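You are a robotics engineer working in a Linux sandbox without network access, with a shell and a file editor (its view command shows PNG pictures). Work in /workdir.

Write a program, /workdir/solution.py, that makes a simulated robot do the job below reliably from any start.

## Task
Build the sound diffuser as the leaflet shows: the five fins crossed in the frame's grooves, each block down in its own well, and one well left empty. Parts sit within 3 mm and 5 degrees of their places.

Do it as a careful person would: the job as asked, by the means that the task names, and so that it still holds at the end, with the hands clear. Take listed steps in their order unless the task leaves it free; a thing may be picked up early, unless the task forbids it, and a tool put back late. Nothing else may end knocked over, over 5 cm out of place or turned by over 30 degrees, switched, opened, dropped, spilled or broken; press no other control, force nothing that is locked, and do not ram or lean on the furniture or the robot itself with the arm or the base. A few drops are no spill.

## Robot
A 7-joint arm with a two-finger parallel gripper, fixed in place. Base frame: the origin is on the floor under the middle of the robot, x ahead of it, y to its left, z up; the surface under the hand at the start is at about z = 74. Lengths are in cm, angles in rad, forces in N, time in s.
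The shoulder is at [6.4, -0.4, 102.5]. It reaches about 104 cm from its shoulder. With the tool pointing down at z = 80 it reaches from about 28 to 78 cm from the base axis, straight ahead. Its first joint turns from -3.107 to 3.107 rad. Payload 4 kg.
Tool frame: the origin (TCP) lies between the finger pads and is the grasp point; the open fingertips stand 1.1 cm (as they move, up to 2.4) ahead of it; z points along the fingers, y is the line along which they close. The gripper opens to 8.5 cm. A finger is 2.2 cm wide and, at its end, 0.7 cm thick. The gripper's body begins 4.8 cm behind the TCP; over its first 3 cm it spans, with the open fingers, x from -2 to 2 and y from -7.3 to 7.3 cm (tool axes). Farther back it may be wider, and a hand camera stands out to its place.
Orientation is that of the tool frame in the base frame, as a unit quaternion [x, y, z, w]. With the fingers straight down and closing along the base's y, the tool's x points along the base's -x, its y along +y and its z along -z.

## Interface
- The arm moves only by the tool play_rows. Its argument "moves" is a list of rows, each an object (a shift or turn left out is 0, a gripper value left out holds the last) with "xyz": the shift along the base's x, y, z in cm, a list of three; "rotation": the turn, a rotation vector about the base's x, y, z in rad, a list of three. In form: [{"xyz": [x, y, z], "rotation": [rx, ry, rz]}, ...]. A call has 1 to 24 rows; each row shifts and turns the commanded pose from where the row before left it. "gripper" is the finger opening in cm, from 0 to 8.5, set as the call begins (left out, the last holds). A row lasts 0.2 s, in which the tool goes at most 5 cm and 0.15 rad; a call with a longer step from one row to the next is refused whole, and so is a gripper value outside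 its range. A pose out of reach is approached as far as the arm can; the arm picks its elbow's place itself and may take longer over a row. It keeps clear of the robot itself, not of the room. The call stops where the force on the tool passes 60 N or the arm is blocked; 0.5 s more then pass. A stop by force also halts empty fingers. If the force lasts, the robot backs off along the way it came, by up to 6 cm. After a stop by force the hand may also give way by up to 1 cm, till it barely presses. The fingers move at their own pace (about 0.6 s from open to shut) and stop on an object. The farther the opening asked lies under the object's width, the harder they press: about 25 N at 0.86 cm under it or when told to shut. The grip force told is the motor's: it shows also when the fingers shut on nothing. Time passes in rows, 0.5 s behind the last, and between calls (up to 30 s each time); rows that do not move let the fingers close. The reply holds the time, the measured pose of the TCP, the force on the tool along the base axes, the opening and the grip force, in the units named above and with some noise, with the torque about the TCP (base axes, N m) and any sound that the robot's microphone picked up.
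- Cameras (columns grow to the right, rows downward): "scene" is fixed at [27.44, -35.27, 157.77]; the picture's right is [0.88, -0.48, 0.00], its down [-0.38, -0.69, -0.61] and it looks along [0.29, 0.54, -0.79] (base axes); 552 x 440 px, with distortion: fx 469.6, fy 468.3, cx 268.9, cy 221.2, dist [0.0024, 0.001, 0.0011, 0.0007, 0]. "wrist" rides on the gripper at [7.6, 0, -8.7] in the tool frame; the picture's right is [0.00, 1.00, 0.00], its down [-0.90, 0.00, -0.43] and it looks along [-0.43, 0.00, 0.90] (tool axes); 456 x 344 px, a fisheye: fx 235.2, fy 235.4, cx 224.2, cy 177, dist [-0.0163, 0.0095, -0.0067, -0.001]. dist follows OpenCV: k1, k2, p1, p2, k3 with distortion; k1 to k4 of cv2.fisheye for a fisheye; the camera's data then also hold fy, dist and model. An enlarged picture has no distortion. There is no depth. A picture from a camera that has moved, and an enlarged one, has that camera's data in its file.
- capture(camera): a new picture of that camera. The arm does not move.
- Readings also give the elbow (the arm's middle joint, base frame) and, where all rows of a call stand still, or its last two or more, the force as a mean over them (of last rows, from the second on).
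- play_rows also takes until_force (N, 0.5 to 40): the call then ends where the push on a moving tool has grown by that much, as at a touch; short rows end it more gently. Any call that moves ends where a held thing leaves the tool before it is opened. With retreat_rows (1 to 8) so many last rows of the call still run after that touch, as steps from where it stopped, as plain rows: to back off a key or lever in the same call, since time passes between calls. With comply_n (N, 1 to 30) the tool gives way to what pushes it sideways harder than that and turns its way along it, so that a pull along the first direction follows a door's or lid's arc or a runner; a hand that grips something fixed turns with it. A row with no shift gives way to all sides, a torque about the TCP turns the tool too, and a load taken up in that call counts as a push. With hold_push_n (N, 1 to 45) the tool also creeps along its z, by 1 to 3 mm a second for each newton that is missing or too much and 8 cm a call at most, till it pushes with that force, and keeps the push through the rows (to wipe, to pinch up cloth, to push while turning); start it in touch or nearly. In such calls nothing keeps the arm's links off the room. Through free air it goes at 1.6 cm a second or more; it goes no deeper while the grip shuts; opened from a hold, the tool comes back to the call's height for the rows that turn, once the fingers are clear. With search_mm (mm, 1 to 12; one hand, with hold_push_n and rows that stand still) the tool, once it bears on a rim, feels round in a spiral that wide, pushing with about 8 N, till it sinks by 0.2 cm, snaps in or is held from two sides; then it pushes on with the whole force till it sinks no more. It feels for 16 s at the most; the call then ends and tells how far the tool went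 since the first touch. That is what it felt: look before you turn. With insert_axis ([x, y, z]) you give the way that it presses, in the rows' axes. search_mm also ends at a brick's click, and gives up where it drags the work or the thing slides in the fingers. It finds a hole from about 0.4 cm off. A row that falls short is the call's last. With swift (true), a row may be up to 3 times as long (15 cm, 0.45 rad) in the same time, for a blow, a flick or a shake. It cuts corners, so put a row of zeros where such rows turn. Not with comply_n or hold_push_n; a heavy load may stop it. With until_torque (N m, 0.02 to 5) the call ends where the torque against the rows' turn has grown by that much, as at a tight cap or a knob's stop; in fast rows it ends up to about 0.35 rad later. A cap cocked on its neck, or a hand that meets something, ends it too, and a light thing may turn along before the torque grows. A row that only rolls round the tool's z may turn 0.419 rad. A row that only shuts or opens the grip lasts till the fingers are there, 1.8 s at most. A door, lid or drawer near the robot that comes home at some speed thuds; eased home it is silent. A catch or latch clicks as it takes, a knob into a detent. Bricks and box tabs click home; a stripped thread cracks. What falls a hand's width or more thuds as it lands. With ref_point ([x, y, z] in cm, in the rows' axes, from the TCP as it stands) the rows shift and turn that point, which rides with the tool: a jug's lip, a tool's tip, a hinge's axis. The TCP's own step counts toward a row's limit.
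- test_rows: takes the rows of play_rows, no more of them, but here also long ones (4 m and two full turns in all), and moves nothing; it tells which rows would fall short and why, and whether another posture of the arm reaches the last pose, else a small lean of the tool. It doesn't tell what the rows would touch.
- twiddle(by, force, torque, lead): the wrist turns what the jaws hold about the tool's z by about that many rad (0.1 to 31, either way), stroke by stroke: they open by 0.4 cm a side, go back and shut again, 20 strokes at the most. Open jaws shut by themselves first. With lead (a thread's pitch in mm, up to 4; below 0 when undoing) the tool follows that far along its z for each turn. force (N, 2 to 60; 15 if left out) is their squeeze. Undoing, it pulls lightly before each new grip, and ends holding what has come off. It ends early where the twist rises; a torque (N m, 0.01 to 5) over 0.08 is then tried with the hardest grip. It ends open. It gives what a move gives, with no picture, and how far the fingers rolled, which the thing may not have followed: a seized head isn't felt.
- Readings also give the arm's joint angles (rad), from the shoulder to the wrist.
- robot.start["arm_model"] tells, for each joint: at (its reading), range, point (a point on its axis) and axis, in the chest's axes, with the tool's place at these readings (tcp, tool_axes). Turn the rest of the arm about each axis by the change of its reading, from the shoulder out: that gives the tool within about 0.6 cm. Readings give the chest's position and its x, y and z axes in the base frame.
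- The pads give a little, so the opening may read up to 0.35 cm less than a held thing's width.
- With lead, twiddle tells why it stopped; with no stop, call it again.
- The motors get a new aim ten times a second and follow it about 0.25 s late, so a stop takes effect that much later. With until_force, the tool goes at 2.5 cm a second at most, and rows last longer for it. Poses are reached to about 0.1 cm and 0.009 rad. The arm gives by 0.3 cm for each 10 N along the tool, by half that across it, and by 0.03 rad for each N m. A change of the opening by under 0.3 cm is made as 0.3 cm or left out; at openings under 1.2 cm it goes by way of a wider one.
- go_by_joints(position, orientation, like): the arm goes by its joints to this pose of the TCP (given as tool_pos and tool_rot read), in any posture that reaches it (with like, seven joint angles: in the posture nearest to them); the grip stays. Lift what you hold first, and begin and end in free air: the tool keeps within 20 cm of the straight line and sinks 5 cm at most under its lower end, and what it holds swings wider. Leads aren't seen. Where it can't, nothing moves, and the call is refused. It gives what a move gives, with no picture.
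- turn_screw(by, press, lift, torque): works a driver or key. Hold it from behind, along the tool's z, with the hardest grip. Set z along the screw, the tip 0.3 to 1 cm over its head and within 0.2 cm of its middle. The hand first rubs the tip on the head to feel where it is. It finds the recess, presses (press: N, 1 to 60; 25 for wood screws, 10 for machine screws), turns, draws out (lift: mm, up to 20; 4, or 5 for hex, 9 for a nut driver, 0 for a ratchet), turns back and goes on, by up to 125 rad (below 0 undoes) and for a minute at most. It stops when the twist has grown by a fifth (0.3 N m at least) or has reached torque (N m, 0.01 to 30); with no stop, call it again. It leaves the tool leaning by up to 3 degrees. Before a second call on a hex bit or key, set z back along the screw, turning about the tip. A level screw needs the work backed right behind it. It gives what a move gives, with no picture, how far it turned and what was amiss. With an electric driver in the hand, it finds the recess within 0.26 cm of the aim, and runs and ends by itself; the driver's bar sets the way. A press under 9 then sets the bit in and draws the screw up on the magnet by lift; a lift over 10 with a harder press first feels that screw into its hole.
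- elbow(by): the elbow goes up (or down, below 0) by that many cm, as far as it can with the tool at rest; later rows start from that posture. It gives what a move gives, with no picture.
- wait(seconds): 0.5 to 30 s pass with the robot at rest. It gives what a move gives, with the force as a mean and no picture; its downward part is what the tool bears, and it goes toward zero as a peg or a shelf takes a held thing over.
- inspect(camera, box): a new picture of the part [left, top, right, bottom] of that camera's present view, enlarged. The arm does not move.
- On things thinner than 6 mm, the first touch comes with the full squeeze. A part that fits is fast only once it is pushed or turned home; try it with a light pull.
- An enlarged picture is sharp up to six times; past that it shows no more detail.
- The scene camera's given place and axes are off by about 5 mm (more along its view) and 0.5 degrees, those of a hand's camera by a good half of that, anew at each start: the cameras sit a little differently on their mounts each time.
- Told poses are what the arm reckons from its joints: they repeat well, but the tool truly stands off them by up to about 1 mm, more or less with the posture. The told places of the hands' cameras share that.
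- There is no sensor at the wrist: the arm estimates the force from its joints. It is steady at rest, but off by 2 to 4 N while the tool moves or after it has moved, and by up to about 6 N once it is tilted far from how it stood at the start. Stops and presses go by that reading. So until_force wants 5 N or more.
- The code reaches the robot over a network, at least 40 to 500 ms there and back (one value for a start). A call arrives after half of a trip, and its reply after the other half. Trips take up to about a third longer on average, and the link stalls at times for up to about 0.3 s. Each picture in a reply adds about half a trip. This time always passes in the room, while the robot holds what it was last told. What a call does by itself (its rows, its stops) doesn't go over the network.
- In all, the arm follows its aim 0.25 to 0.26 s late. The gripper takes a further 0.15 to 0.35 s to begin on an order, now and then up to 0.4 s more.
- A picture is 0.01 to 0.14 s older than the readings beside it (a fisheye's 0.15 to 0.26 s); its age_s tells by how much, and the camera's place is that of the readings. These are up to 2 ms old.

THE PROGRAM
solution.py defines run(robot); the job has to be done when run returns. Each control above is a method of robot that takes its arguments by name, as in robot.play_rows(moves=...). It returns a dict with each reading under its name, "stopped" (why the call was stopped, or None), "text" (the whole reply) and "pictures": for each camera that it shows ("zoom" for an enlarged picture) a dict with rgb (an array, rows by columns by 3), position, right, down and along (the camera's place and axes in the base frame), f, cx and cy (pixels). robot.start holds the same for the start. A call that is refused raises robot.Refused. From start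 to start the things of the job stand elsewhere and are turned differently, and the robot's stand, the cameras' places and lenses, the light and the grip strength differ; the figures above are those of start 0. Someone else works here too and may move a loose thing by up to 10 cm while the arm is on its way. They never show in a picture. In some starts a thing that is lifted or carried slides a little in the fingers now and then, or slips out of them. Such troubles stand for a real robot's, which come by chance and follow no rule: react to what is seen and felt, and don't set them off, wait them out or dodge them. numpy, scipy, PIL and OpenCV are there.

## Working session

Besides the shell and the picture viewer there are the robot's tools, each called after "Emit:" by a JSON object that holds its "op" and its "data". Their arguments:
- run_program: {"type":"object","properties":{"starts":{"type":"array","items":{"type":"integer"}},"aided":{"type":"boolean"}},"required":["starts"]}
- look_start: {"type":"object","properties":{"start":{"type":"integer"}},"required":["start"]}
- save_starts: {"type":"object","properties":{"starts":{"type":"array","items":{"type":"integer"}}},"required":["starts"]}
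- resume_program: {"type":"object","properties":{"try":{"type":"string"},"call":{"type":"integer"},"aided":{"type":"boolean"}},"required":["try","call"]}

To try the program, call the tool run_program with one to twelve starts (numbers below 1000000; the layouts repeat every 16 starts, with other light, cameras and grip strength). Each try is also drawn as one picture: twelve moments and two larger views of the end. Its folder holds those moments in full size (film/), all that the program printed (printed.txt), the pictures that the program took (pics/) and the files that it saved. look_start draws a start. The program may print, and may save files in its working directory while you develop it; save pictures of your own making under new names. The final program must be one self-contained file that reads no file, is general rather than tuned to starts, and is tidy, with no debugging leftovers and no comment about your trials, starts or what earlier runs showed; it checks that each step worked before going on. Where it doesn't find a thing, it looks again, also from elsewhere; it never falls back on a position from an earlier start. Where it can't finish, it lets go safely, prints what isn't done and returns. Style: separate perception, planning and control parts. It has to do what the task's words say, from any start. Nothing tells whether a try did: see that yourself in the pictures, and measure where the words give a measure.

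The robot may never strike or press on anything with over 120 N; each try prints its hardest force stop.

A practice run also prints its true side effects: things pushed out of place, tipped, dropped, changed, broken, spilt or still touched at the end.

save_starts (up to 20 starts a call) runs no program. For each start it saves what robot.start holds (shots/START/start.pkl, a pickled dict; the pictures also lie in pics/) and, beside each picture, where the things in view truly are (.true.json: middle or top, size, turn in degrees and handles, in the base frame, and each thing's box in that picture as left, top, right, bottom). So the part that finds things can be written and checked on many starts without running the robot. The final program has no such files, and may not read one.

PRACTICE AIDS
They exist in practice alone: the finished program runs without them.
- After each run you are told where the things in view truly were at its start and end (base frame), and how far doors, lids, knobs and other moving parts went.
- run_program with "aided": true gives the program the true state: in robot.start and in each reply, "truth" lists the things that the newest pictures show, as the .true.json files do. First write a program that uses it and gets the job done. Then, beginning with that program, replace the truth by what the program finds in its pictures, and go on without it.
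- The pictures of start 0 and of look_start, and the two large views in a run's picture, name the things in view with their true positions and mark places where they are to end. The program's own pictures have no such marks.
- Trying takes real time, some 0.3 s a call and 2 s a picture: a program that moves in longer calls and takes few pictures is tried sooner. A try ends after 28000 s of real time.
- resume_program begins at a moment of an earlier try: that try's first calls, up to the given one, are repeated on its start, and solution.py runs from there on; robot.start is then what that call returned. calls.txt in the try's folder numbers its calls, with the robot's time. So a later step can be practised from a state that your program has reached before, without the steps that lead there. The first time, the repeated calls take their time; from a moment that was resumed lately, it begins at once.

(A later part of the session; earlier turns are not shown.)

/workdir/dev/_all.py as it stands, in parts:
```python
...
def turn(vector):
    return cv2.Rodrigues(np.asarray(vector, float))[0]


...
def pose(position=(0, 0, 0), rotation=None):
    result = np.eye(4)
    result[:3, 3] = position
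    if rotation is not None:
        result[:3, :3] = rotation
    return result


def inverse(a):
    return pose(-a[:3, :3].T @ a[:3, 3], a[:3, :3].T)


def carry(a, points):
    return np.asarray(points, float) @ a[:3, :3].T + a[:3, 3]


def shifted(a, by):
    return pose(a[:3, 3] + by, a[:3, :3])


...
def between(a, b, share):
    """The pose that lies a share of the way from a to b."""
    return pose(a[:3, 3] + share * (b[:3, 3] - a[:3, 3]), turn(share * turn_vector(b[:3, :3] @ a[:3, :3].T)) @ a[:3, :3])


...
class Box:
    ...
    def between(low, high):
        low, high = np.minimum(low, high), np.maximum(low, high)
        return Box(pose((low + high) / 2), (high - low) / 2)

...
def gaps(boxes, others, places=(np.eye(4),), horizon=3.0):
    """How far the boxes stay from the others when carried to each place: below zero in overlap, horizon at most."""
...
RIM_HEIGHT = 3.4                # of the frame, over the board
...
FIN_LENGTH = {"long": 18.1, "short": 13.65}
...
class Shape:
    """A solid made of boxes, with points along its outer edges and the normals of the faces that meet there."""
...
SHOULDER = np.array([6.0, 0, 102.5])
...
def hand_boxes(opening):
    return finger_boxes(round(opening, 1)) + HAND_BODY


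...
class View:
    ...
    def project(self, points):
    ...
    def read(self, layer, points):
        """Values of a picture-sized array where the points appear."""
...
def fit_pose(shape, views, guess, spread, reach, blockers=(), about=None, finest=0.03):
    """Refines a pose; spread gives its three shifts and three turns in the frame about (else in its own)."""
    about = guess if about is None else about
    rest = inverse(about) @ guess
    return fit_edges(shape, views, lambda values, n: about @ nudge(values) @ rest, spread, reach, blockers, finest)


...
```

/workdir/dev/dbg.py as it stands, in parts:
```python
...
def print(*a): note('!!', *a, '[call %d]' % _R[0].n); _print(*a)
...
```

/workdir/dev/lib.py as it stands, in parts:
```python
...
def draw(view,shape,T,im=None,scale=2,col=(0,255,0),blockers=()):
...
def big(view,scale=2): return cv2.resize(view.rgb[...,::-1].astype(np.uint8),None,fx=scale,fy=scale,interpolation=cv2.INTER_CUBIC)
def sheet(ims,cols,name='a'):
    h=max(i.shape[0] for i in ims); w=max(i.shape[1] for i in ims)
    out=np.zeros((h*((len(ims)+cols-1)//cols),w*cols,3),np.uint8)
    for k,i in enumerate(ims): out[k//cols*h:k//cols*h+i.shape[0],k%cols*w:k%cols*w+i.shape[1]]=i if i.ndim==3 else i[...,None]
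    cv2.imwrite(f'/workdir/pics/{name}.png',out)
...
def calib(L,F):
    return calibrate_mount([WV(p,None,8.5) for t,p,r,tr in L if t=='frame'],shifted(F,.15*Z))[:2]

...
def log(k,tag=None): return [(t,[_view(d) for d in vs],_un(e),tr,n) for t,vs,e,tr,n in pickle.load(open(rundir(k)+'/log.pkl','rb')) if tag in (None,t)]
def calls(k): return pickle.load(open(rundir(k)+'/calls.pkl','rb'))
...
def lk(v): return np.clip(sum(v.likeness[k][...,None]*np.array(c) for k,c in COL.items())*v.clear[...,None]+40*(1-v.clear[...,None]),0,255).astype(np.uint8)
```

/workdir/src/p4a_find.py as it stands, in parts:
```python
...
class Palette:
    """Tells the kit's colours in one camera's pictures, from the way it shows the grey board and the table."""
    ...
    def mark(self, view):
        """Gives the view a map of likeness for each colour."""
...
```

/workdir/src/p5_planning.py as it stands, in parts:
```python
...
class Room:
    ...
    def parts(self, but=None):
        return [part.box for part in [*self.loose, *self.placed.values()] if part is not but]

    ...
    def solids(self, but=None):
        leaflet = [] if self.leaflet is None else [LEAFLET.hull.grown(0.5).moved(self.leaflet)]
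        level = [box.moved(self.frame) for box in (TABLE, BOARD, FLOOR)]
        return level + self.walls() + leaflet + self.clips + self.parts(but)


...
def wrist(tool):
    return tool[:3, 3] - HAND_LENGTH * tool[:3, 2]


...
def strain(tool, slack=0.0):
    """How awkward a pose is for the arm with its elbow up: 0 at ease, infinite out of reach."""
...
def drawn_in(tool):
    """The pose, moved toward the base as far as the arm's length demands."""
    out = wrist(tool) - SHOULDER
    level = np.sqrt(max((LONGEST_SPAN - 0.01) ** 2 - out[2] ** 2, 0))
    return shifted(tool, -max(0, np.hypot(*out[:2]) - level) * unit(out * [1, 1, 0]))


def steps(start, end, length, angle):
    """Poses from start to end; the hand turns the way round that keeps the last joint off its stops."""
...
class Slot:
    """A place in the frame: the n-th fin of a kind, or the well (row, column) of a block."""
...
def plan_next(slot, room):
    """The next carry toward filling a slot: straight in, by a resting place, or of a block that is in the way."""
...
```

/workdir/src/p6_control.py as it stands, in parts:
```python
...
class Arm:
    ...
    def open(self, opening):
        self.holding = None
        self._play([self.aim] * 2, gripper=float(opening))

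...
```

```bash
cd /workdir; sed -n 118,320p runs/011_start1/notes.txt | grep -v "frame \[" | cut -c1-210; ls runs/011_start1
```

```text
    held [-0.02  0.   -0.02] [ -0.39 -10.05   0.51] 0.65 157 3
    stage 0.6 [ 0.08  0.08 -0.1  -0.09]
    held [ 0.08 -0.02 -0.07] [-0.48  1.47 -0.31] 0.67 166 3
    held [-0.    0.02  0.15] [ 0.03 -0.56  0.24] 0.66 157 3
      settle 3 0.031
      stopped: stopped in row 5: the force on the tool changed by as much as was asked; the commanded pos [1.3 2.4 1.4] [0.11 0.01]
    held [ 0.06 -0.   -0.05] [ -1.58 -33.43  -1.07] 0.67 155 3
    stage 0.6 [ 0.49  0.49 -0.09 -0.09]
    held [ 0.09 -0.01 -0.05] [ 1.06  1.19 -1.26] 0.65 160 3
    held [ 0.27 -0.01  0.09] [-0.83 -3.55 -0.24] 0.72 158 3
      settle 1 0.028
      stopped: stopped in row 5: the force on the tool changed by as much as was asked; the commanded pos [-1.3  0.8  1.4] [0.02 0.  ]
    held [ 0.08  0.02 -0.03] [-0.   -3.02  0.66] 0.71 154 3
    stage 0.6 [0.06 0.06 0.   0.  ]
    held [ 0.04  0.   -0.05] [0.49 1.27 0.66] 0.71 156 3
    held [-0.05  0.02  0.09] [-1.08 -1.61  0.42] 0.71 163 3
      settle 1 0.024
    held [ 0.03 -0.01  0.02] [ 0.3   1.08 -2.15] 0.7 150 3
    stage 0.6 [0.66 0.66 0.67 0.67]
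    held [ 0.03 -0.02 -0.02] [-0.21  1.21  2.63] 0.67 126 3
    stage 1.9 [2.01 2.01 2.06 2.06]
      stopped: stopped in row 5: the force on the tool changed by as much as was asked; the commanded pos [ 0.8 -0.7  3. ] [0.01 0.  ]
    down 5 [2.5  2.5  2.55 2.55] [ 0.8 -0.7  3. ]
    sits [0.   0.07 0.03] [2.58 2.52 2.23] 0.71 147 True
cream block (0, 0) cream [44.27 28.84 77.45] pitch 0 cost 0.6 
    close 0.3890532805651685 [0.24 0.03]
!! cream block (0, 0): the fingers did not close on the part (2.92) [call 327]
survey 11 11 clutter 46 spots 92
    brown [71.56 37.6  80.32] 0 0.46
    brown [74.4  44.86 80.34] 0 0.54
    teal [66.19 28.35 79.37] 0 0.59
    teal [65.58 37.31 79.33] 0 0.61
    teal [63.9  45.14 79.43] 0 0.61
    orange [53.87 43.92 78.4 ] 0 0.52
    orange [56.32 30.03 78.34] 0 0.58
    orange [56.32 37.56 78.38] 0 0.58
    cream [39.3  48.84 76.29] 0 0.38
    cream [48.71 37.54 77.3 ] 0 0.35
    cream [47.29 19.71 77.29] 0 0.41
cream block (0, 0) cream [48.71 37.54 77.3 ] pitch 0 cost 0.6 
    close 0.4129344488126705 [0.22 0.  ]
    held [ 0.22 -0.01  0.07] [ -2.55 -10.41   4.61] 0.71 122 3
      settle 2 0.03
      stopped: stopped in row 14: the force on the tool changed by as much as was asked; the commanded po [0.  1.1 2.3] [0.04 0.  ]
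    down 0 [2.47 2.47 2.46 2.46] [0.  1.1 2.3]
    sits [0.07 0.08 0.02] [  9.84 -14.15   1.57] 0.73 72 True
cream block (0, 3) cream [38.96 49.09 76.41] pitch 0 cost 0.6 
    close 0.34750109487341135 [0.37 0.04]
    held [ 0.17 -0.02  0.18] [  0.68 -13.87   2.8 ] 0.72 125 3
      settle 1 0.029
      stopped: stopped in row 14: the force on the tool changed by as much as was asked; the commanded po [-0.6  0.8  1.3] [0.05 0.  ]
    down 0 [2.47 2.47 2.46 2.46] [-0.6  0.8  1.3]
    sits [0.07 0.03 0.02] [10.09 -6.72 -0.71] 0.69 77 True
cream block (2, 2) cream [47.08 19.81 77.43] pitch 0 cost 0.6 
    close 0.4677368878979563 [0.37 0.01]
      stopped: stopped in row 1: the held thing left the tool; the commanded pose is now the measured one [ 0.2 -0.6 -1.5] [0.02 0.  ]
!! cream block (2, 2): the part slipped out of the fingers [call 410]
survey 11 9 clutter 48 spots 92
    brown [71.58 37.58 80.29] 0 0.46
    brown [74.43 44.85 80.31] 0 0.54
    teal [66.2  28.35 79.36] 0 0.6
    teal [65.58 37.31 79.33] 0 0.6
    teal [63.93 45.11 79.41] 0 0.62
    orange [53.87 43.91 78.39] 0 0.54
    orange [56.31 37.54 78.35] 0 0.57
    orange [56.32 30.   78.31] 0 0.6
    cream [47.39 19.72 77.29] 0 0.38
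cream block (2, 2) cream [47.39 19.72 77.29] pitch 0 cost 0.6 
    close 0.4937203883983852 [0.18 0.02]
    held [-0.02 -0.05  0.05] [-12.37 -17.43   3.88] 0.75 128 3
      settle 4 0.007
      stopped: stopped in row 14: the force on the tool changed by as much as was asked; the commanded po [0.8 0.6 0.6] [0.04 0.01]
    down 0 [2.48 2.46 2.47 2.45] [0.8 0.6 0.6]
    sits [-0.01  0.12  0.02] [  7.16 -15.51   3.35] 0.73 78 True
orange block (0, 1) orange [53.87 43.91 78.39] pitch 0 cost 0.0 
    close 0.6100508899455481 [0.18 0.01]
    held [ 0.15 -0.02  0.02] [-1.19  8.18  1.56] 0.75 145 3
    held [-0.04  0.02  0.03] [-2.88 -2.56  4.76] 0.77 137 3
      settle 5 0.021
      stopped: stopped in row 14: the force on the tool changed by as much as was asked; the commanded po [-1.  -0.4  0.5] [0.03 0.  ]
    down 0 [2.47 2.48 2.47 2.48] [-1.  -0.4  0.5]
    sits [0.04 0.1  0.06] [-0.5  -4.53  4.19] 0.74 90 True
orange block (1, 3) orange [56.11 37.55 78.48] pitch 0 cost 0.0 
    close 0.6561799943908724 [0.16 0.02]
    held [ 0.   -0.03  0.03] [-9.87 -6.05  7.5 ] 0.72 150 3
    held [ 0.03 -0.01  0.03] [-1.36  4.22  2.14] 0.73 145 3
      settle 2 0.034
      stopped: stopped in row 14: the force on the tool changed by as much as was asked; the commanded po [-0.2  0.7  2.1] [0.02 0.01]
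    down 0 [2.46 2.47 2.48 2.49] [-0.2  0.7  2.1]
    sits [0.   0.07 0.06] [ 5.52 -5.82 -5.45] 0.71 92 True
orange block (2, 0) orange [56.26 30.14 78.47] pitch 0 cost 0.0 
    close 0.6647381948880219 [0.15 0.01]
      stopped: stopped in row 4: the held thing left the tool; the commanded pose is now the measured one [ 0.4 -1.6  0.6] [0.05 0.  ]
!! orange block (2, 0): the part slipped out of the fingers [call 530]
survey 11 6 clutter 47 spots 92
    brown [74.39 44.87 80.35] 0 0.47
    brown [71.57 37.6  80.31] 0 0.46
    teal [66.2  28.34 79.36] 0 0.61
    teal [65.58 37.32 79.34] 0 0.62
    teal [63.91 45.13 79.41] 0 0.61
    orange [51.23 29.82 76.91] 90 0.57
orange block (2, 0) orange [51.23 29.82 76.91] pitch -60 cost 2.6 PARK
!! orange block (2, 0): no clear way for the hand [call 557]
survey 11 6 clutter 45 spots 92
    brown [74.41 44.85 80.32] 0 0.47
    brown [71.57 37.59 80.31] 0 0.46
    teal [66.21 28.35 79.36] 0 0.6
    teal [65.6  37.32 79.32] 0 0.62
    teal [63.91 45.12 79.41] 0 0.59
    orange [51.24 29.82 76.91] 90 0.57
orange block (2, 0) orange [51.24 29.82 76.91] pitch -60 cost 2.6 PARK
!! orange block (2, 0): no clear way for the hand [call 584]
survey 11 6 clutter 46 spots 92
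    brown [74.39 44.85 80.34] 0 0.48
    brown [71.57 37.56 80.31] 0 0.46
    teal [66.2  28.34 79.37] 0 0.59
    teal [65.58 37.32 79.34] 0 0.61
    teal [63.91 45.12 79.39] 0 0.6
    orange [51.23 29.82 76.91] 90 0.58
orange block (2, 0) orange [51.23 29.82 76.91] pitch -60 cost 2.6 PARK
!! orange block (2, 0): no clear way for the hand [call 611]
survey 11 6 clutter 47 spots 92
    brown [74.4  45.11 80.41] 0 0.33
    brown [71.57 37.57 80.31] 0 0.47
    teal [66.21 28.34 79.37] 0 0.6
    teal [65.59 37.31 79.34] 0 0.62
    teal [63.91 45.12 79.39] 0 0.59
    orange [51.25 29.82 76.92] 90 0.58
orange block (2, 0) orange [51.25 29.82 76.92] pitch -60 cost 2.6 PARK
!! orange block (2, 0): no clear way for the hand [call 638]
survey 11 6 clutter 47 spots 92
    brown [74.86 44.76 80.32] 8 0.35
    brown [71.57 37.58 80.28] 0 0.46
    teal [66.21 28.35 79.35] 0 0.58
    teal [65.58 37.32 79.33] 0 0.61
    teal [63.9  45.13 79.41] 0 0.59
    orange [51.23 29.82 76.91] 90 0.56
orange block (2, 0) orange [51.23 29.82 76.91] pitch -60 cost 2.6 PARK
!! orange block (2, 0): no clear way for the hand [call 665]
survey 11 6 clutter 47 spots 92
    brown [74.38 44.87 80.35] 0 0.47
    brown [71.56 37.6  80.33] 0 0.46
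    teal [66.2  28.37 79.37] 0 0.59
    teal [65.57 37.32 79.35] 0 0.62
    teal [63.89 45.13 79.45] 0 0.6
    orange [51.24 29.84 76.93] 90 0.56
orange block (2, 0) orange [51.24 29.84 76.93] pitch -60 cost 2.6 PARK
!! orange block (2, 0): no clear way for the hand [call 692]
survey 11 6 clutter 46 spots 92
    brown [74.4  44.86 80.33] 0 0.48
    brown [71.57 37.58 80.3 ] 0 0.46
    teal [66.21 28.34 79.36] 0 0.61
    teal [65.58 37.33 79.34] 0 0.62
    teal [63.91 45.13 79.41] 0 0.59
    orange [51.23 29.83 76.91] 90 0.58
orange block (2, 0) orange [51.23 29.83 76.91] pitch -60 cost 2.6 PARK
!! orange block (2, 0): no clear way for the hand [call 719]
survey 11 6 clutter 48 spots 92
    brown [74.42 44.85 80.31] 0 0.47
    brown [71.56 37.59 80.31] 0 0.46
    teal [66.2  28.34 79.36] 0 0.6
    teal [65.57 37.33 79.34] 0 0.62
    teal [63.9  45.14 79.41] 0 0.63
    orange [51.23 29.82 76.91] 90 0.58
Traceback (most recent call last):
  File "solution.py", line 1683, in run
    try: _run(_R[0])
         ~~~~^^^^^^^
  File "solution.py", line 1646, in run
    Job(robot).build()
    ~~~~~~~~~~~~~~~~^^
  File "solution.py", line 1641, in build
    self.fill(slot)
    ~~~~~~~~~^^^^^^
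  File "solution.py", line 1634, in fill
    raise Trouble(f"gave up on the {slot}")
<run_path>.Trouble: gave up on the orange block (2, 0)

calls 745 time 992 cpu 211
calls.pkl
calls.txt
film
film.png
log.pkl
notes.txt
pics
printed.txt
solution.py
```

```bash
cd /workdir; sed -n 85,120p runs/011_start1/notes.txt | grep -v "frame \[" | cut -c1-150; cat > dev/t20.py <<'E'
exec(open('/workdir/dev/lib.py').read())
C=calls('011*')
for i,c in enumerate(C):
    if c[9] and 'left the tool' in c[9]:
        for d in C[i-4:i+1]: print(d[0],d[1],d[2],d[3],d[8],str(d[9])[:40])
        print()
L=log('011*','gauge')
print([ (l[4], l[2][0].kind) for l in L])
print(L[20][3][:3])
E
python3 dev/t20.py
```

```text
    held [ 0.09  0.02 -0.06] [-0.03  1.61  0.12] 0.68 135 3
    stage 1.9 [1.98 1.98 2.02 2.02]
      stopped: stopped in row 5: the force on the tool changed by as much as was asked; the commanded pos [-1.1  2.3  3.3] [0.1 0. ]
    down 0 [2.56 2.56 2.58 2.58] [-1.1  2.3  3.3]
    sits [0.13 0.04 0.03] [0.4  2.03 1.85] 0.74 145 True
short fin (2,) short [ 59.94 -10.11  76.21] pitch 0 cost 0.0 
    close 0.6254616574855337 [0.49 0.03]
    held [ 0.06  0.01 -0.14] [1.53 5.32 1.55] 0.67 159 3
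    held [-0.07  0.02  0.06] [ 0.92  1.03 -0.2 ] 0.66 164 3
      settle 5 0.033
    held [-0.01 -0.04 -0.07] [  0.55 -25.48  -0.93] 0.67 163 3
    stage 0.6 [ 0.45  0.45 -0.08 -0.08]
    held [-0.    0.    0.09] [-0.32 -0.57  1.04] 0.66 163 3
    held [-0.02 -0.01 -0.04] [ 0.02  1.64 -0.14] 0.67 168 3
      settle 2 0.034
      stopped: stopped in row 5: the force on the tool changed by as much as was asked; the commanded pos [ 0.9 -1.5  3. ] [0.03 0.  ]
    held [-0.01  0.04 -0.  ] [ -0.35 -13.45  -1.67] 0.65 162 3
    stage 0.6 [ 0.11  0.11 -0.1  -0.1 ]
    held [-0.01 -0.04 -0.04] [0.33 1.56 0.27] 0.66 165 3
    held [0.03 0.02 0.03] [-0.64 -0.19  1.11] 0.66 158 3
      settle 1 0.034
      stopped: stopped in row 5: the force on the tool changed by as much as was asked; the commanded pos [-0.6  0.4  3.6] [0.07 0.  ]
    held [-0.02  0.   -0.02] [ -0.39 -10.05   0.51] 0.65 157 3
    stage 0.6 [ 0.08  0.08 -0.1  -0.09]
406 play_rows 2 [47.19, 20.02, 84.5] 5.74 None
407 play_rows 8 [47.25, 20.03, 80.49] 5.74 None
408 play_rows 5 [47.24, 20.02, 80.46] 3.89 None
409 play_rows 4 [47.2, 20.0, 82.46] 3.89 None
410 play_rows 16 [47.21, 20.02, 82.92] 2.92 stopped in row 1: the held thing left th

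526 play_rows 2 [56.26, 30.06, 85.18] 5.74 None
527 play_rows 8 [56.21, 30.12, 81.17] 5.74 None
528 play_rows 5 [56.23, 30.08, 81.19] 3.89 None
529 play_rows 4 [56.28, 30.1, 83.2] 3.89 None
530 play_rows 20 [56.29, 30.1, 89.52] 2.92 stopped in row 4: the held thing left th

[(22, 'long'), (24, 'long'), (27, 'long'), (37, 'long'), (39, 'long'), (43, 'long'), (46, 'long'), (48, 'long'), (51, 'long'), (60, 'short'), (62, 'short'), (65, 'short'), (68, 'short'), (77, 'short'), (79, 'short'), (82, 'short'), (85, 'short'), (94, 'short'), (96, 'short'), (99, 'short'), (102, 'short'), (104, 'short'), (108, 'short'), (111, 'short'), (113, 'short'), (117, 'short'), (120, 'short'), (122, 'short'), (126, 'short'), (129, 'short'), (131, 'short'), (135, 'short'), (138, 'short'), (140, 'short'), (143, 'short'), (146, 'short'), (170, 'cream'), (179, 'cream'), (202, 'cream'), (211, 'orange'), (213, 'orange'), (222, 'orange'), (224, 'orange')]
[{'name': 'long fin', 'centre': [62.9, 14.1, 77.0], 'size': [18.1, 0.4, 2.6], 'yaw': -90.0, 'tilt': 0, 'foot_top_z': [75.7, 78.3]}, {'name': 'long fin', 'centre': [58.5, 14.1, 77.0], 'size': [18.1, 0.4, 2.6], 'yaw': 90.0, 'tilt': 0, 'foot_top_z': [75.7, 78.3]}, {'name': 'short fin', 'centre': [61.2, 18.4, 80.2], 'size': [13.7, 0.4, 2.6], 'yaw': 180.0, 'tilt': 1, 'foot_top_z': [78.7, 81.6]}]
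```

```bash
cd /workdir; cat > dev/t21.py <<'E'
exec(open('/workdir/dev/lib.py').read())
L=log('011*','gauge')
for tag,views,(load,tool,frame,fp,others),tr,n in L:
    t=min([x for x in tr if 'fin' in x['name'] or 'block' in x['name']],key=lambda x:np.linalg.norm(np.array(x['centre'])-fp[:3,3]))
    print(n,load.kind,'fit-frame',(fp[:3,3]-frame[:3,3]).round(2),'true',(np.array(t['centre'])-[60.7,14,78.3]).round(1),'in hand',(inverse(tool)@fp)[:3,3].round(2))
tag,views,(load,tool,frame,fp,others),tr,n=[l for l in L if l[4]==122][0]
ims=[draw(v,load.shape,fp,scale=1.5,blockers=others) for v in views]
print([i.shape for i in ims])
sheet(ims,3)
E
python3 dev/t21.py
```

```text
22 long fit-frame [-2.09 -0.19  2.25] true [-2.1 -0.1  2.2] in hand [-0.12 -0.01  1.97]
24 long fit-frame [-2.11 -0.07  1.8 ] true [-2.1  0.   1.8] in hand [-0.16 -0.    1.96]
27 long fit-frame [-2.19  0.03  0.73] true [-2.2  0.1  0.7] in hand [-0.16  0.01  1.92]
37 long fit-frame [2.34 0.14 2.39] true [2.3 0.2 2.3] in hand [-0.23 -0.08  1.9 ]
39 long fit-frame [2.28 0.02 1.73] true [2.3 0.1 1.6] in hand [-0.26 -0.05  1.85]
43 long fit-frame [ 2.29 -0.01  1.2 ] true [2.3 0.1 1.1] in hand [-0.22 -0.09  1.93]
46 long fit-frame [2.18 0.06 2.17] true [2.2 0.1 2. ] in hand [-0.23 -0.1   1.93]
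48 long fit-frame [2.24 0.07 1.8 ] true [2.2 0.1 1.7] in hand [-0.25 -0.08  1.94]
51 long fit-frame [ 2.19 -0.    0.67] true [2.2 0.1 0.6] in hand [-0.25 -0.09  1.9 ]
60 short fit-frame [ 0.2  -4.41  2.56] true [ 0.2 -4.4  2.5] in hand [0.2  0.01 1.73]
62 short fit-frame [ 0.1  -4.39  1.79] true [ 0.1 -4.3  1.7] in hand [ 0.26 -0.01  1.76]
65 short fit-frame [-0.05 -4.42  0.74] true [ 0.  -4.3  0.7] in hand [ 0.23 -0.01  1.64]
68 short fit-frame [ 0.03 -4.44 -0.59] true [-0.1 -4.3 -0.7] in hand [0.31 0.02 1.64]
77 short fit-frame [ 0.29 -0.01  2.01] true [0.5 0.  2. ] in hand [ 0.23 -0.    2.31]
79 short fit-frame [0.21 0.03 1.79] true [0.2 0.1 1.7] in hand [0.44 0.01 2.27]
82 short fit-frame [-0.01  0.02  0.67] true [0.1 0.  0.6] in hand [ 0.38 -0.01  2.27]
85 short fit-frame [ 0.12  0.02 -0.7 ] true [ 0.1  0.  -0.7] in hand [ 0.47 -0.03  2.33]
94 short fit-frame [0.03 4.36 2.13] true [0.5 4.4 2.1] in hand [ 0.12 -0.01  2.16]
96 short fit-frame [-0.05  4.4   1.8 ] true [0.5 4.4 1.7] in hand [ 0.05 -0.03  2.1 ]
99 short fit-frame [0.04 4.51 1.1 ] true [0.6 4.5 1. ] in hand [0.03 0.01 2.16]
102 short fit-frame [-0.07  4.44  1.94] true [0.5 4.4 1.9] in hand [0.03 0.01 2.08]
104 short fit-frame [-0.06  4.53  1.74] true [0.5 4.5 1.7] in hand [0.01 0.02 2.12]
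108 short fit-frame [0.01 4.52 1.27] true [0.6 4.5 1.2] in hand [-0.01 -0.03  2.12]
111 short fit-frame [0.   4.51 2.1 ] true [0.6 4.5 2. ] in hand [-0.01  0.01  2.16]
113 short fit-frame [-0.02  4.5   1.76] true [0.6 4.5 1.7] in hand [ 0.01 -0.01  2.13]
117 short fit-frame [0.16 4.52 1.28] true [0.7 4.5 1.2] in hand [-0.   -0.01  2.15]
120 short fit-frame [0.22 4.49 2.13] true [0.7 4.5 2.1] in hand [0.07 0.01 2.22]
122 short fit-frame [-0.08  4.49  1.89] true [0.4 4.5 1.8] in hand [ 0.07 -0.01  2.07]
126 short fit-frame [0.08 4.45 1.08] true [0.6 4.5 1. ] in hand [ 0.13 -0.01  2.12]
129 short fit-frame [0.1  4.42 2.31] true [0.5 4.4 2.2] in hand [ 0.22 -0.    2.16]
131 short fit-frame [0.3  4.41 1.79] true [0.4 4.4 1.7] in hand [0.49 0.01 2.06]
135 short fit-frame [0.09 4.48 1.26] true [0.1 4.5 1.2] in hand [ 0.57 -0.01  2.08]
138 short fit-frame [0.13 4.48 2.1 ] true [0.1 4.5 2. ] in hand [ 0.61 -0.01  2.13]
140 short fit-frame [-0.09  4.43  1.82] true [0.  4.4 1.7] in hand [ 0.55 -0.03  2.04]
143 short fit-frame [-0.02  4.46  0.62] true [0.  4.5 0.6] in hand [ 0.58 -0.02  2.03]
146 short fit-frame [ 0.01  4.52 -0.74] true [ 0.   4.5 -0.8] in hand [ 0.61 -0.01  2.05]
170 cream fit-frame [-4.3  -6.89  3.41] true [-4.2 -6.8  3.3] in hand [0.25 0.01 3.32]
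179 cream fit-frame [-4.4   6.77  3.46] true [-4.3  6.7  3.4] in hand [0.18 0.02 3.25]
202 cream fit-frame [4.46 2.32 3.29] true [4.5 2.3 3.2] in hand [-0.02  0.05  3.34]
211 orange fit-frame [-4.41 -2.15  6.3 ] true [-4.3 -2.1  6.2] in hand [0.11 0.02 2.81]
213 orange fit-frame [-4.41 -2.3   3.74] true [-4.3 -2.2  3.7] in hand [ 0.07 -0.    2.79]
222 orange fit-frame [-0.09  6.75  6.37] true [0.  6.7 6.2] in hand [0.   0.03 2.87]
224 orange fit-frame [-0.02  6.71  3.74] true [0.1 6.7 3.7] in hand [0.03 0.04 2.84]
[(684, 684, 3), (684, 684, 3), (664, 828, 3)]
```

View /workdir/pics/a.png

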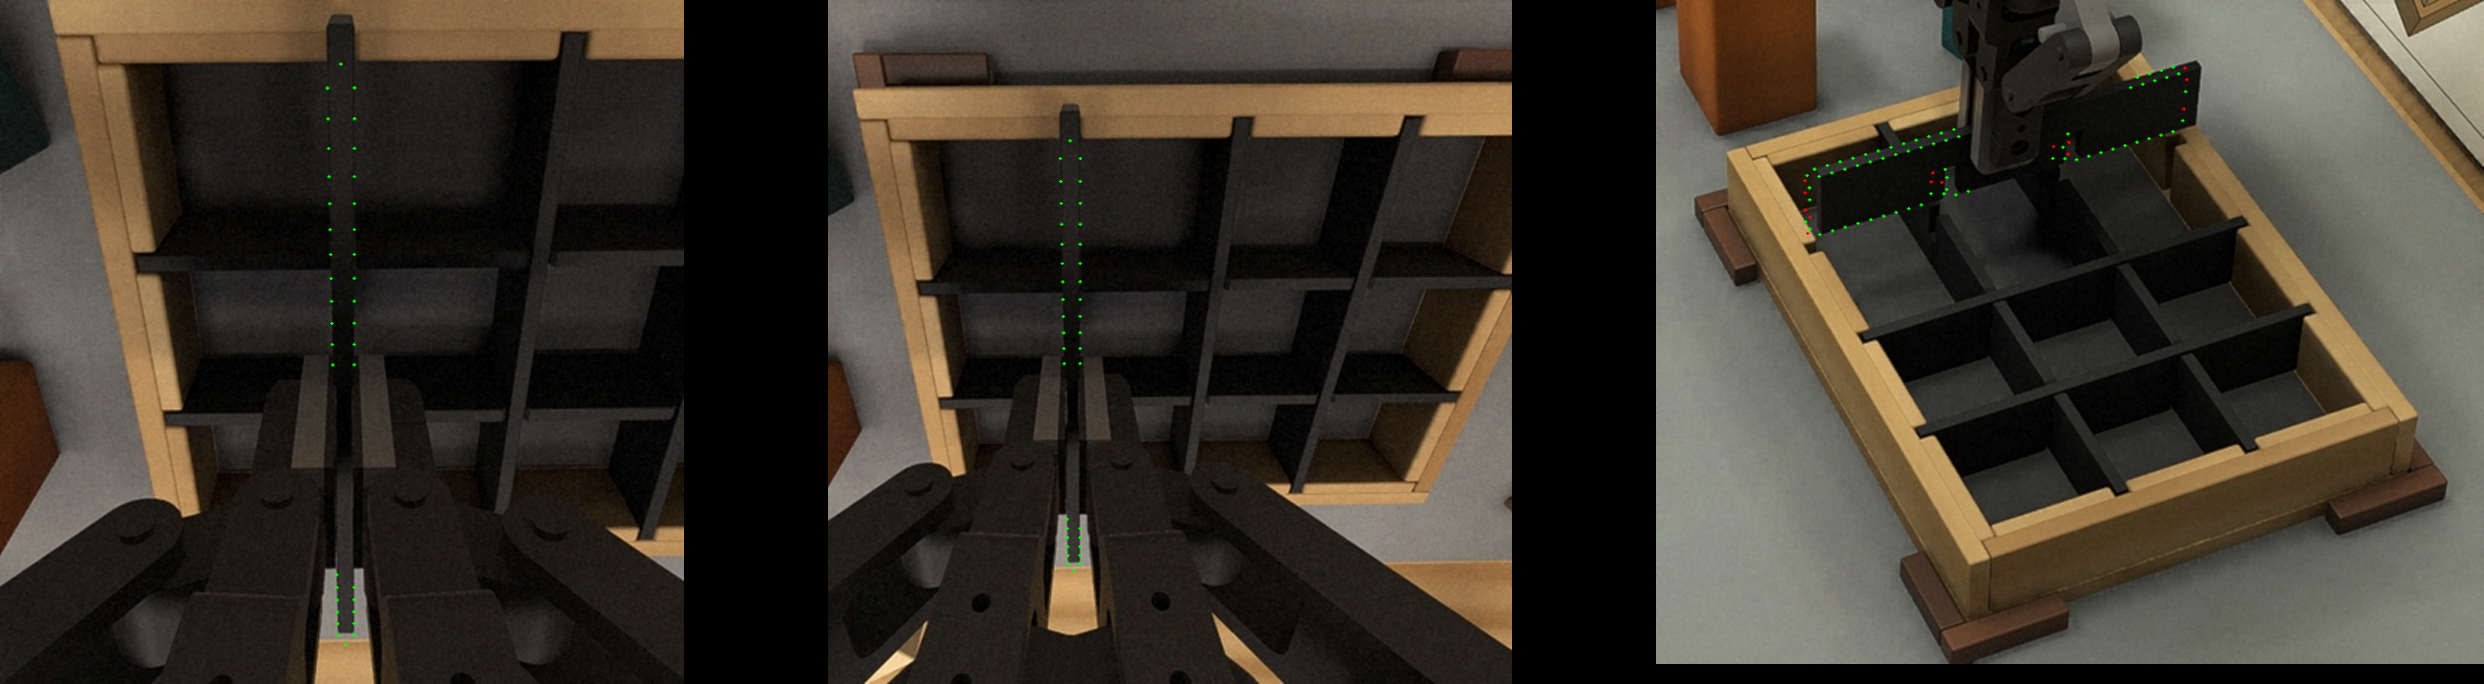

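```bash
cd /workdir; cat > dev/t22.py <<'E'
exec(open('/workdir/dev/lib.py').read())
L=log('011*','survey')
room=L[3][2]; C=calls('011*')
c=[c for c in C if c[0]==556][0]; start=pose(c[3],Rotation.from_quat(c[4]).as_matrix())
t=time.time(); move=plan_next(Slot('orange',(2,0)),room); print(time.time()-t, move.cost)
tool=move.origin@move.grasp.tool; print(tool, strain(tool), move.opening)
over=drawn_in(tool@pose(-5*Z)); print(strain(over), np.linalg.norm(wrist(over)-SHOULDER))
boxes=hand_boxes(move.opening); solids=room.solids()
print(gaps(boxes,solids,[start,over]))
for h in (0,2,4,8,12,16,20,24,28): 
    o=shifted(over,h*Z); print(h,strain(o,.14),gaps(boxes,solids,[o]),np.linalg.norm(wrist(o)-SHOULDER))
print(start, strain(start))
for h in (106,110): print([round(strain(drawn_in(t),.14),1) for t in steps(shifted(start,(h-start[2,3])*Z),shifted(over,(h-over[2,3])*Z),3,.13)])
E
python3 dev/t22.py
```

```text
Traceback (most recent call last):
  File "/workdir/dev/t22.py", line 4, in <module>
    c=[c for c in C if c[0]==556][0]; start=pose(c[3],Rotation.from_quat(c[4]).as_matrix())
      ~~~~~~~~~~~~~~~~~~~~~~~~~~~^^^
IndexError: list index out of range
```

```bash
cd /workdir; sed -i 's/if c\[0\]==556\]\[0\]/if c[0]<=556][-1]/' dev/t22.py; python3 dev/t22.py
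```

```text
3.697054386138916 2.6477531178648395
[[-0.866  0.003 -0.5   52.364]
 [ 0.002  1.     0.001 29.813]
 [ 0.5    0.    -0.866 78.189]
 [ 0.     0.     0.     1.   ]] 0.4828444719314575 5.7
0.8334633111953735 71.21783697413802
[3.    1.403]
0 0.8334633111953735 [1.403] 71.21783697413802
2 0.8634951710700989 [3.] 71.43719227481738
4 0.9018046855926514 [3.] 71.71167671267737
8 inf [3.] 72.42339988299507
12 inf [3.] 73.34666402966711
16 inf [3.] 74.47360202077994
20 inf [3.] 75.79512960354491
24 inf [3.] 77.30126742354763
28 inf [3.] 78.98145490528444
[[ -0.272   0.95    0.153  39.99 ]
 [  0.897   0.308  -0.317  46.29 ]
 [ -0.349   0.051  -0.936 100.85 ]
 [  0.      0.      0.      1.   ]] 0.0
[0.3, 0.3, 0.3, 0.3, 0.4, 0.4, inf, inf, inf, inf, inf, inf, inf, inf, inf, inf]
[inf, inf, inf, inf, inf, inf, inf, inf, inf, inf, inf, inf, inf, inf, inf, inf]
```

```bash
cd /workdir; cat > dev/t23.py <<'E'
exec(open('/workdir/dev/lib.py').read())
L=log('011*','survey')
v0=L[0][1]; v1=L[1][1]
sheet([big(v0[0],1.6),big(v0[2],1.6),big(v1[0],1.6),big(v1[1],1.6)],2)
room=L[0][2]
for p in room.loose:
    if p.kind in FIN_LENGTH: print(p.kind,carry(inverse(room.frame),p.pose[:3,3]),p.pose[:3,0])
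E
python3 dev/t23.py
```

```text
short [  9.03  -24.112  -1.956] [-0.004  1.    -0.   ]
long [-11.043 -24.065  -2.014] [ 0.004 -1.    -0.   ]
short [  4.016 -24.112  -1.965] [-0.007  1.     0.   ]
long [ -6.016 -24.048  -1.988] [ 0.003 -1.    -0.   ]
short [ -1.    -24.086  -1.985] [-0.007  1.     0.   ]
```

View /workdir/pics/a.png

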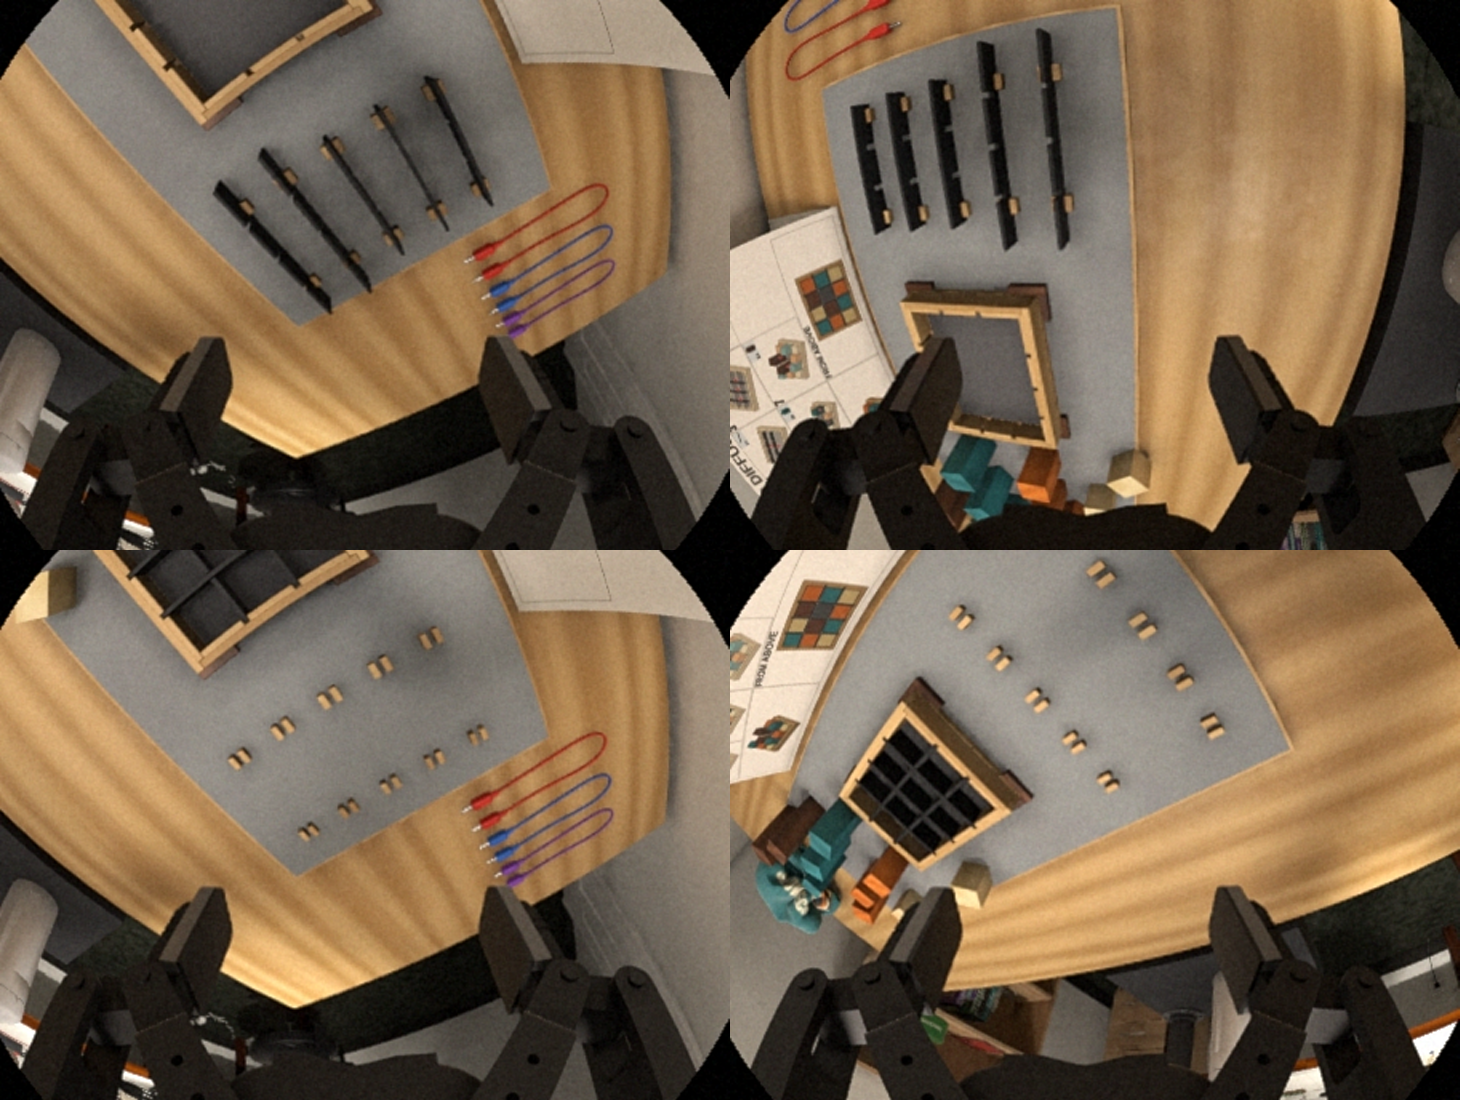

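```bash
cd /workdir; cat > dev/t23.py <<'E'
exec(open('/workdir/dev/lib.py').read())
L=log('011*','survey')
v0=L[0][1]; v1=L[1][1]
room=L[0][2]
clip=Shape([Box.between([-0.6,s*0.27,0],[0.6,s*0.87,1.0]) for s in (-1,1)],'wood',0.3)
for p in room.loose:
    if p.kind in FIN_LENGTH:
        for s in (-1,1):
            g=pose(p.pose[:3,3]*[1,1,0]+[0,s*5.5,room.frame[2,3]-RIM_HEIGHT],turn(np.pi/2*Z))
            f=fit_pose(clip,v1[:4],g,[.5,.2,.3,1e-3,1e-3,1e-2],0.6,finest=0.05); print(p.kind,s,f.values[:3],round(f.score,2))
pal=Palette(v0[:-1],room.frame); [pal.mark(v) for v in v0[:-1]]
ims=[]
for k in (5,6,9):
    v=v0[k]; im=big(v,3)
    for p in room.loose:
        if p.kind=='cream': draw(v,p.shape,p.pose,im,3,blockers=room.parts(p))
    c=v.project(np.array([[45,36,77.]]))[0].astype(int); a,b=np.clip(c-100,0,[256,144])
    ims+=[im[b*3:b*3+600,a*3:a*3+600],cv2.resize(lk(v)[b:b+200,a:a+200],None,fx=3,fy=3)]
sheet(ims[::2]+ims[1::2],3)
E
python3 dev/t23.py
```

```text
short -1 [0.103 0.002 0.091] 0.64
short 1 [ 0.043 -0.019 -0.009] 0.63
long -1 [ 0.056 -0.038  0.046] 0.62
long 1 [ 0.132 -0.007  0.019] 0.6
short -1 [ 0.088 -0.002  0.102] 0.68
short 1 [0.015 0.056 0.099] 0.68
long -1 [ 0.028 -0.044  0.094] 0.6
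long 1 [0.079 0.005 0.01 ] 0.6
short -1 [0.058 0.001 0.139] 0.63
short 1 [0.069 0.046 0.075] 0.61
```

View /workdir/pics/a.png

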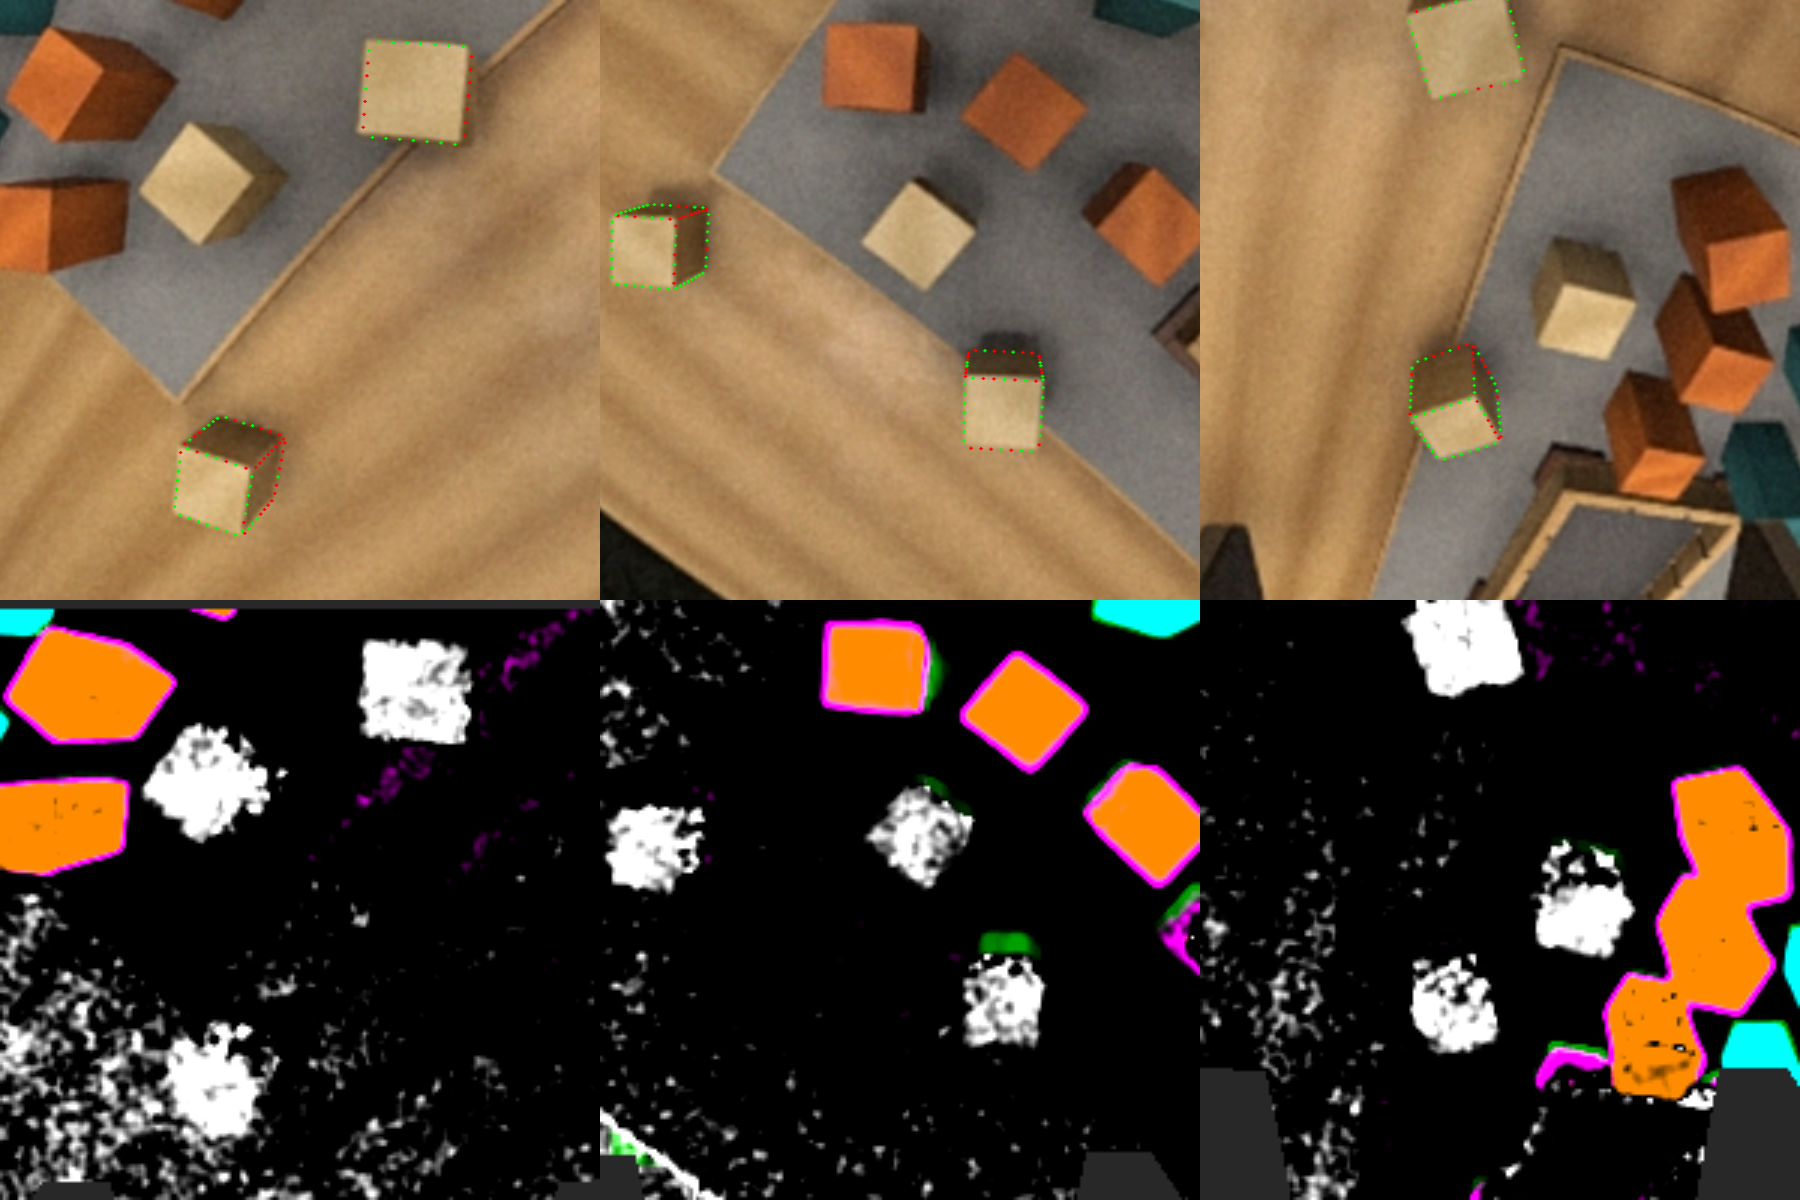

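```bash
cd /workdir; cat dev/t9.py; cat dev/t12.py; cat dev/t13.py; ls runs; python3 - <<'E'
import pickle
d=pickle.load(open('/workdir/dev/calib.pkl','rb')); print(type(d), list(d)[:3] if isinstance(d,dict) else len(d))
E
```

```text
exec(open('/workdir/dev/lib.py').read())
import sys
np.set_printoptions(precision=2)
C=pickle.load(open('/workdir/dev/calib.pkl','rb'))
for f in SURVEYS:
    L,F=load(f); mount,F=C[f]
    W=[WV(p,mount,8.5) for t,p,r,tr in L if t in('blocks',)]
    P=Palette(W,F); [P.mark(v) for v in W]
    sv=View(L[-1][1]); fr=find_frame(sv); sv.realign(fit_pose(FRAME,[sv],fr.pose,[1,1,1,.01,.01,.01],.4,finest=.08).pose,F); PS=Palette([sv],F); PS.mark(sv)
    lv=[WV(p,mount,8.5) for t,p,r,tr in L if t=='leaflet']
    l=find_leaflet([sv]+lv,F); rel=inverse(F)@l.pose
    pl=[read_plan(sv,PS,l.pose),read_plan(lv[0],P,l.pose)]
    print(f[14:-8],carry(rel,[0,-14.85,0]),round(np.degrees(heading(rel[:3,0])),1),round(np.degrees(lean(rel[:3,2])),1),round(l.score,2),[p and ''.join(p.get((r,c),'.')[0] for r in (2,1,0) for c in (3,2,1,0)) for p in pl])
    t=time.time(); V=Volume(W+[sv],F,[]); t1=time.time()
    B=find_blocks(V,W,{c:STOCK[c] for c in BLOCK_LENGTH},[]); t2=time.time()
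    T=[x for x in L[0][3] if 'block' in x['name']]; T=T if len(T)==11 else truth_blocks(L)
    out=[]
    for b in B:
        x=min([x for x in T if b.kind in x['name']],key=lambda x:np.linalg.norm(b.pose[:3,3]-x['centre']))
        out.append(f"{b.kind[0]}{b.score:.2f} {np.linalg.norm(b.pose[:3,3]-x['centre']):.1f} {np.degrees(lean(b.pose[:3,2])):.0f}/{min(x['tilt'],180-x['tilt'])}")
    print('   ',len(B),round(t1-t,1),round(t2-t1,1),' | '.join(out))
exec(open('/workdir/dev/lib.py').read())
np.set_printoptions(precision=2)
C=pickle.load(open('/workdir/dev/calib.pkl','rb'))
for f in SURVEYS[:5]:
    L,F=load(f); mount,F=C[f]
    W=[WV(p,mount,8.5) for t,p,r,tr in L if t in('blocks','fins','leaflet','home')]
    P=Palette(W,F); [P.mark(v) for v in W]
    sv=View(L[-1][1]); fr=find_frame(sv); sv.realign(fit_pose(FRAME,[sv],fr.pose,[1,1,1,.01,.01,.01],.4,finest=.08).pose,F); PS=Palette([sv],F); PS.mark(sv)
    V=Volume(W+[sv],F,[FRAME.hull.moved(F)]); t1=time.time()
    B=find_fins(V,W,{c:STOCK[c] for c in FIN_LENGTH},[]); t2=time.time()
    print(f[14:-8],round(t2-t1,1),' | '.join(f"{b.kind[0]}{b.score:.2f} {carry(inverse(F),b.pose[:3,3])} {b.pose[2,2]:.2f}" for b in B))
exec(open('/workdir/dev/lib.py').read())
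import json
PLAN={}
for r,row in zip((2,1,0),('tcbo','ob.t','ctoc')):
    for c,k in zip((3,2,1,0),row):
        if k!='.': PLAN[r,c]={x[0]:x for x in BLOCK_LENGTH}[k]
for n in range(16):
    tr=json.load(open(glob.glob(f'/workdir/shots/{n}/pics/*scene*.true.json')[0])); tr=tr if isinstance(tr,list) else tr.get('things',tr)
    fins=[t['centre'] for t in tr if 'fin' in t['name']]; F=pose([max(f[0] for f in fins)-9,fins[0][1]+24,78.3])
    room=Room(F,F@pose([18.2,0,-3.7],turn(-np.pi/2*Z)@turn(np.radians(60)*X))@pose(14.85*Y))
    room.bare_spots=carry(F,lattice(np.arange(-32,-21,3),np.arange(-33,34,3),[-4.3]).reshape(-1,3))
    for t in tr:
        k=t['name'].split()[0]
        if k not in SHAPES: continue
        R=turn(np.radians(t['yaw'])*Z)
        if t['tilt']>40: R=R@turn(np.radians(t['tilt'])*Y); print('   lying',k,t['centre'],t['yaw'],t['tilt'])
        room.loose.append(Part(k,pose(t['centre'],R)))
    out=[]; t0=time.time(); tool=home_pose(0)
    try:
      for slot in slots_in_order(PLAN):
        for i in range(4):
            m=plan_next(slot,room); g=m.grasp.tool
            out.append(f"{m.part.kind[0]}{np.degrees(np.arcsin(g[0,2])):.0f}"+(f'@{carry(g,2.3*Z)[0]:.1f}' if m.part.kind in FIN_LENGTH else '')+('' if m.slot else 'P')+(f"({m.cost:.1f})" if m.cost>2 else ''))
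            so=m.origin@g@pose(-5*Z)
            plan_route(tool,so,hand_boxes(m.opening),room)
            tool=shifted(m.goal@g,4*Z)
            plan_route(shifted(m.origin@g,2*Z),tool,hand_boxes(m.grasp.width)+[m.part.shape.hull.moved(inverse(g))],room,m.part)
            room.loose.remove(m.part)
            if m.slot: room.placed[slot]=Part(m.part.kind,m.goal); break
            room.loose.append(Part(m.part.kind,m.goal))
    except Trouble as e: out.append(str(e))
    print(n,F[:2,3],round(time.time()-t0),' '.join(out))
002_start1
003_start0
004_start0
005_start10
006_start1
006_start11
006_start13
006_start22
006_start3
006_start4
006_start8
006_start9
007_start0
008_start0
009_start1
010_start1
011_start1
<class 'dict'> ['/workdir/runs/005_start10/log.pkl', '/workdir/runs/006_start1/log.pkl', '/workdir/runs/006_start11/log.pkl']
```

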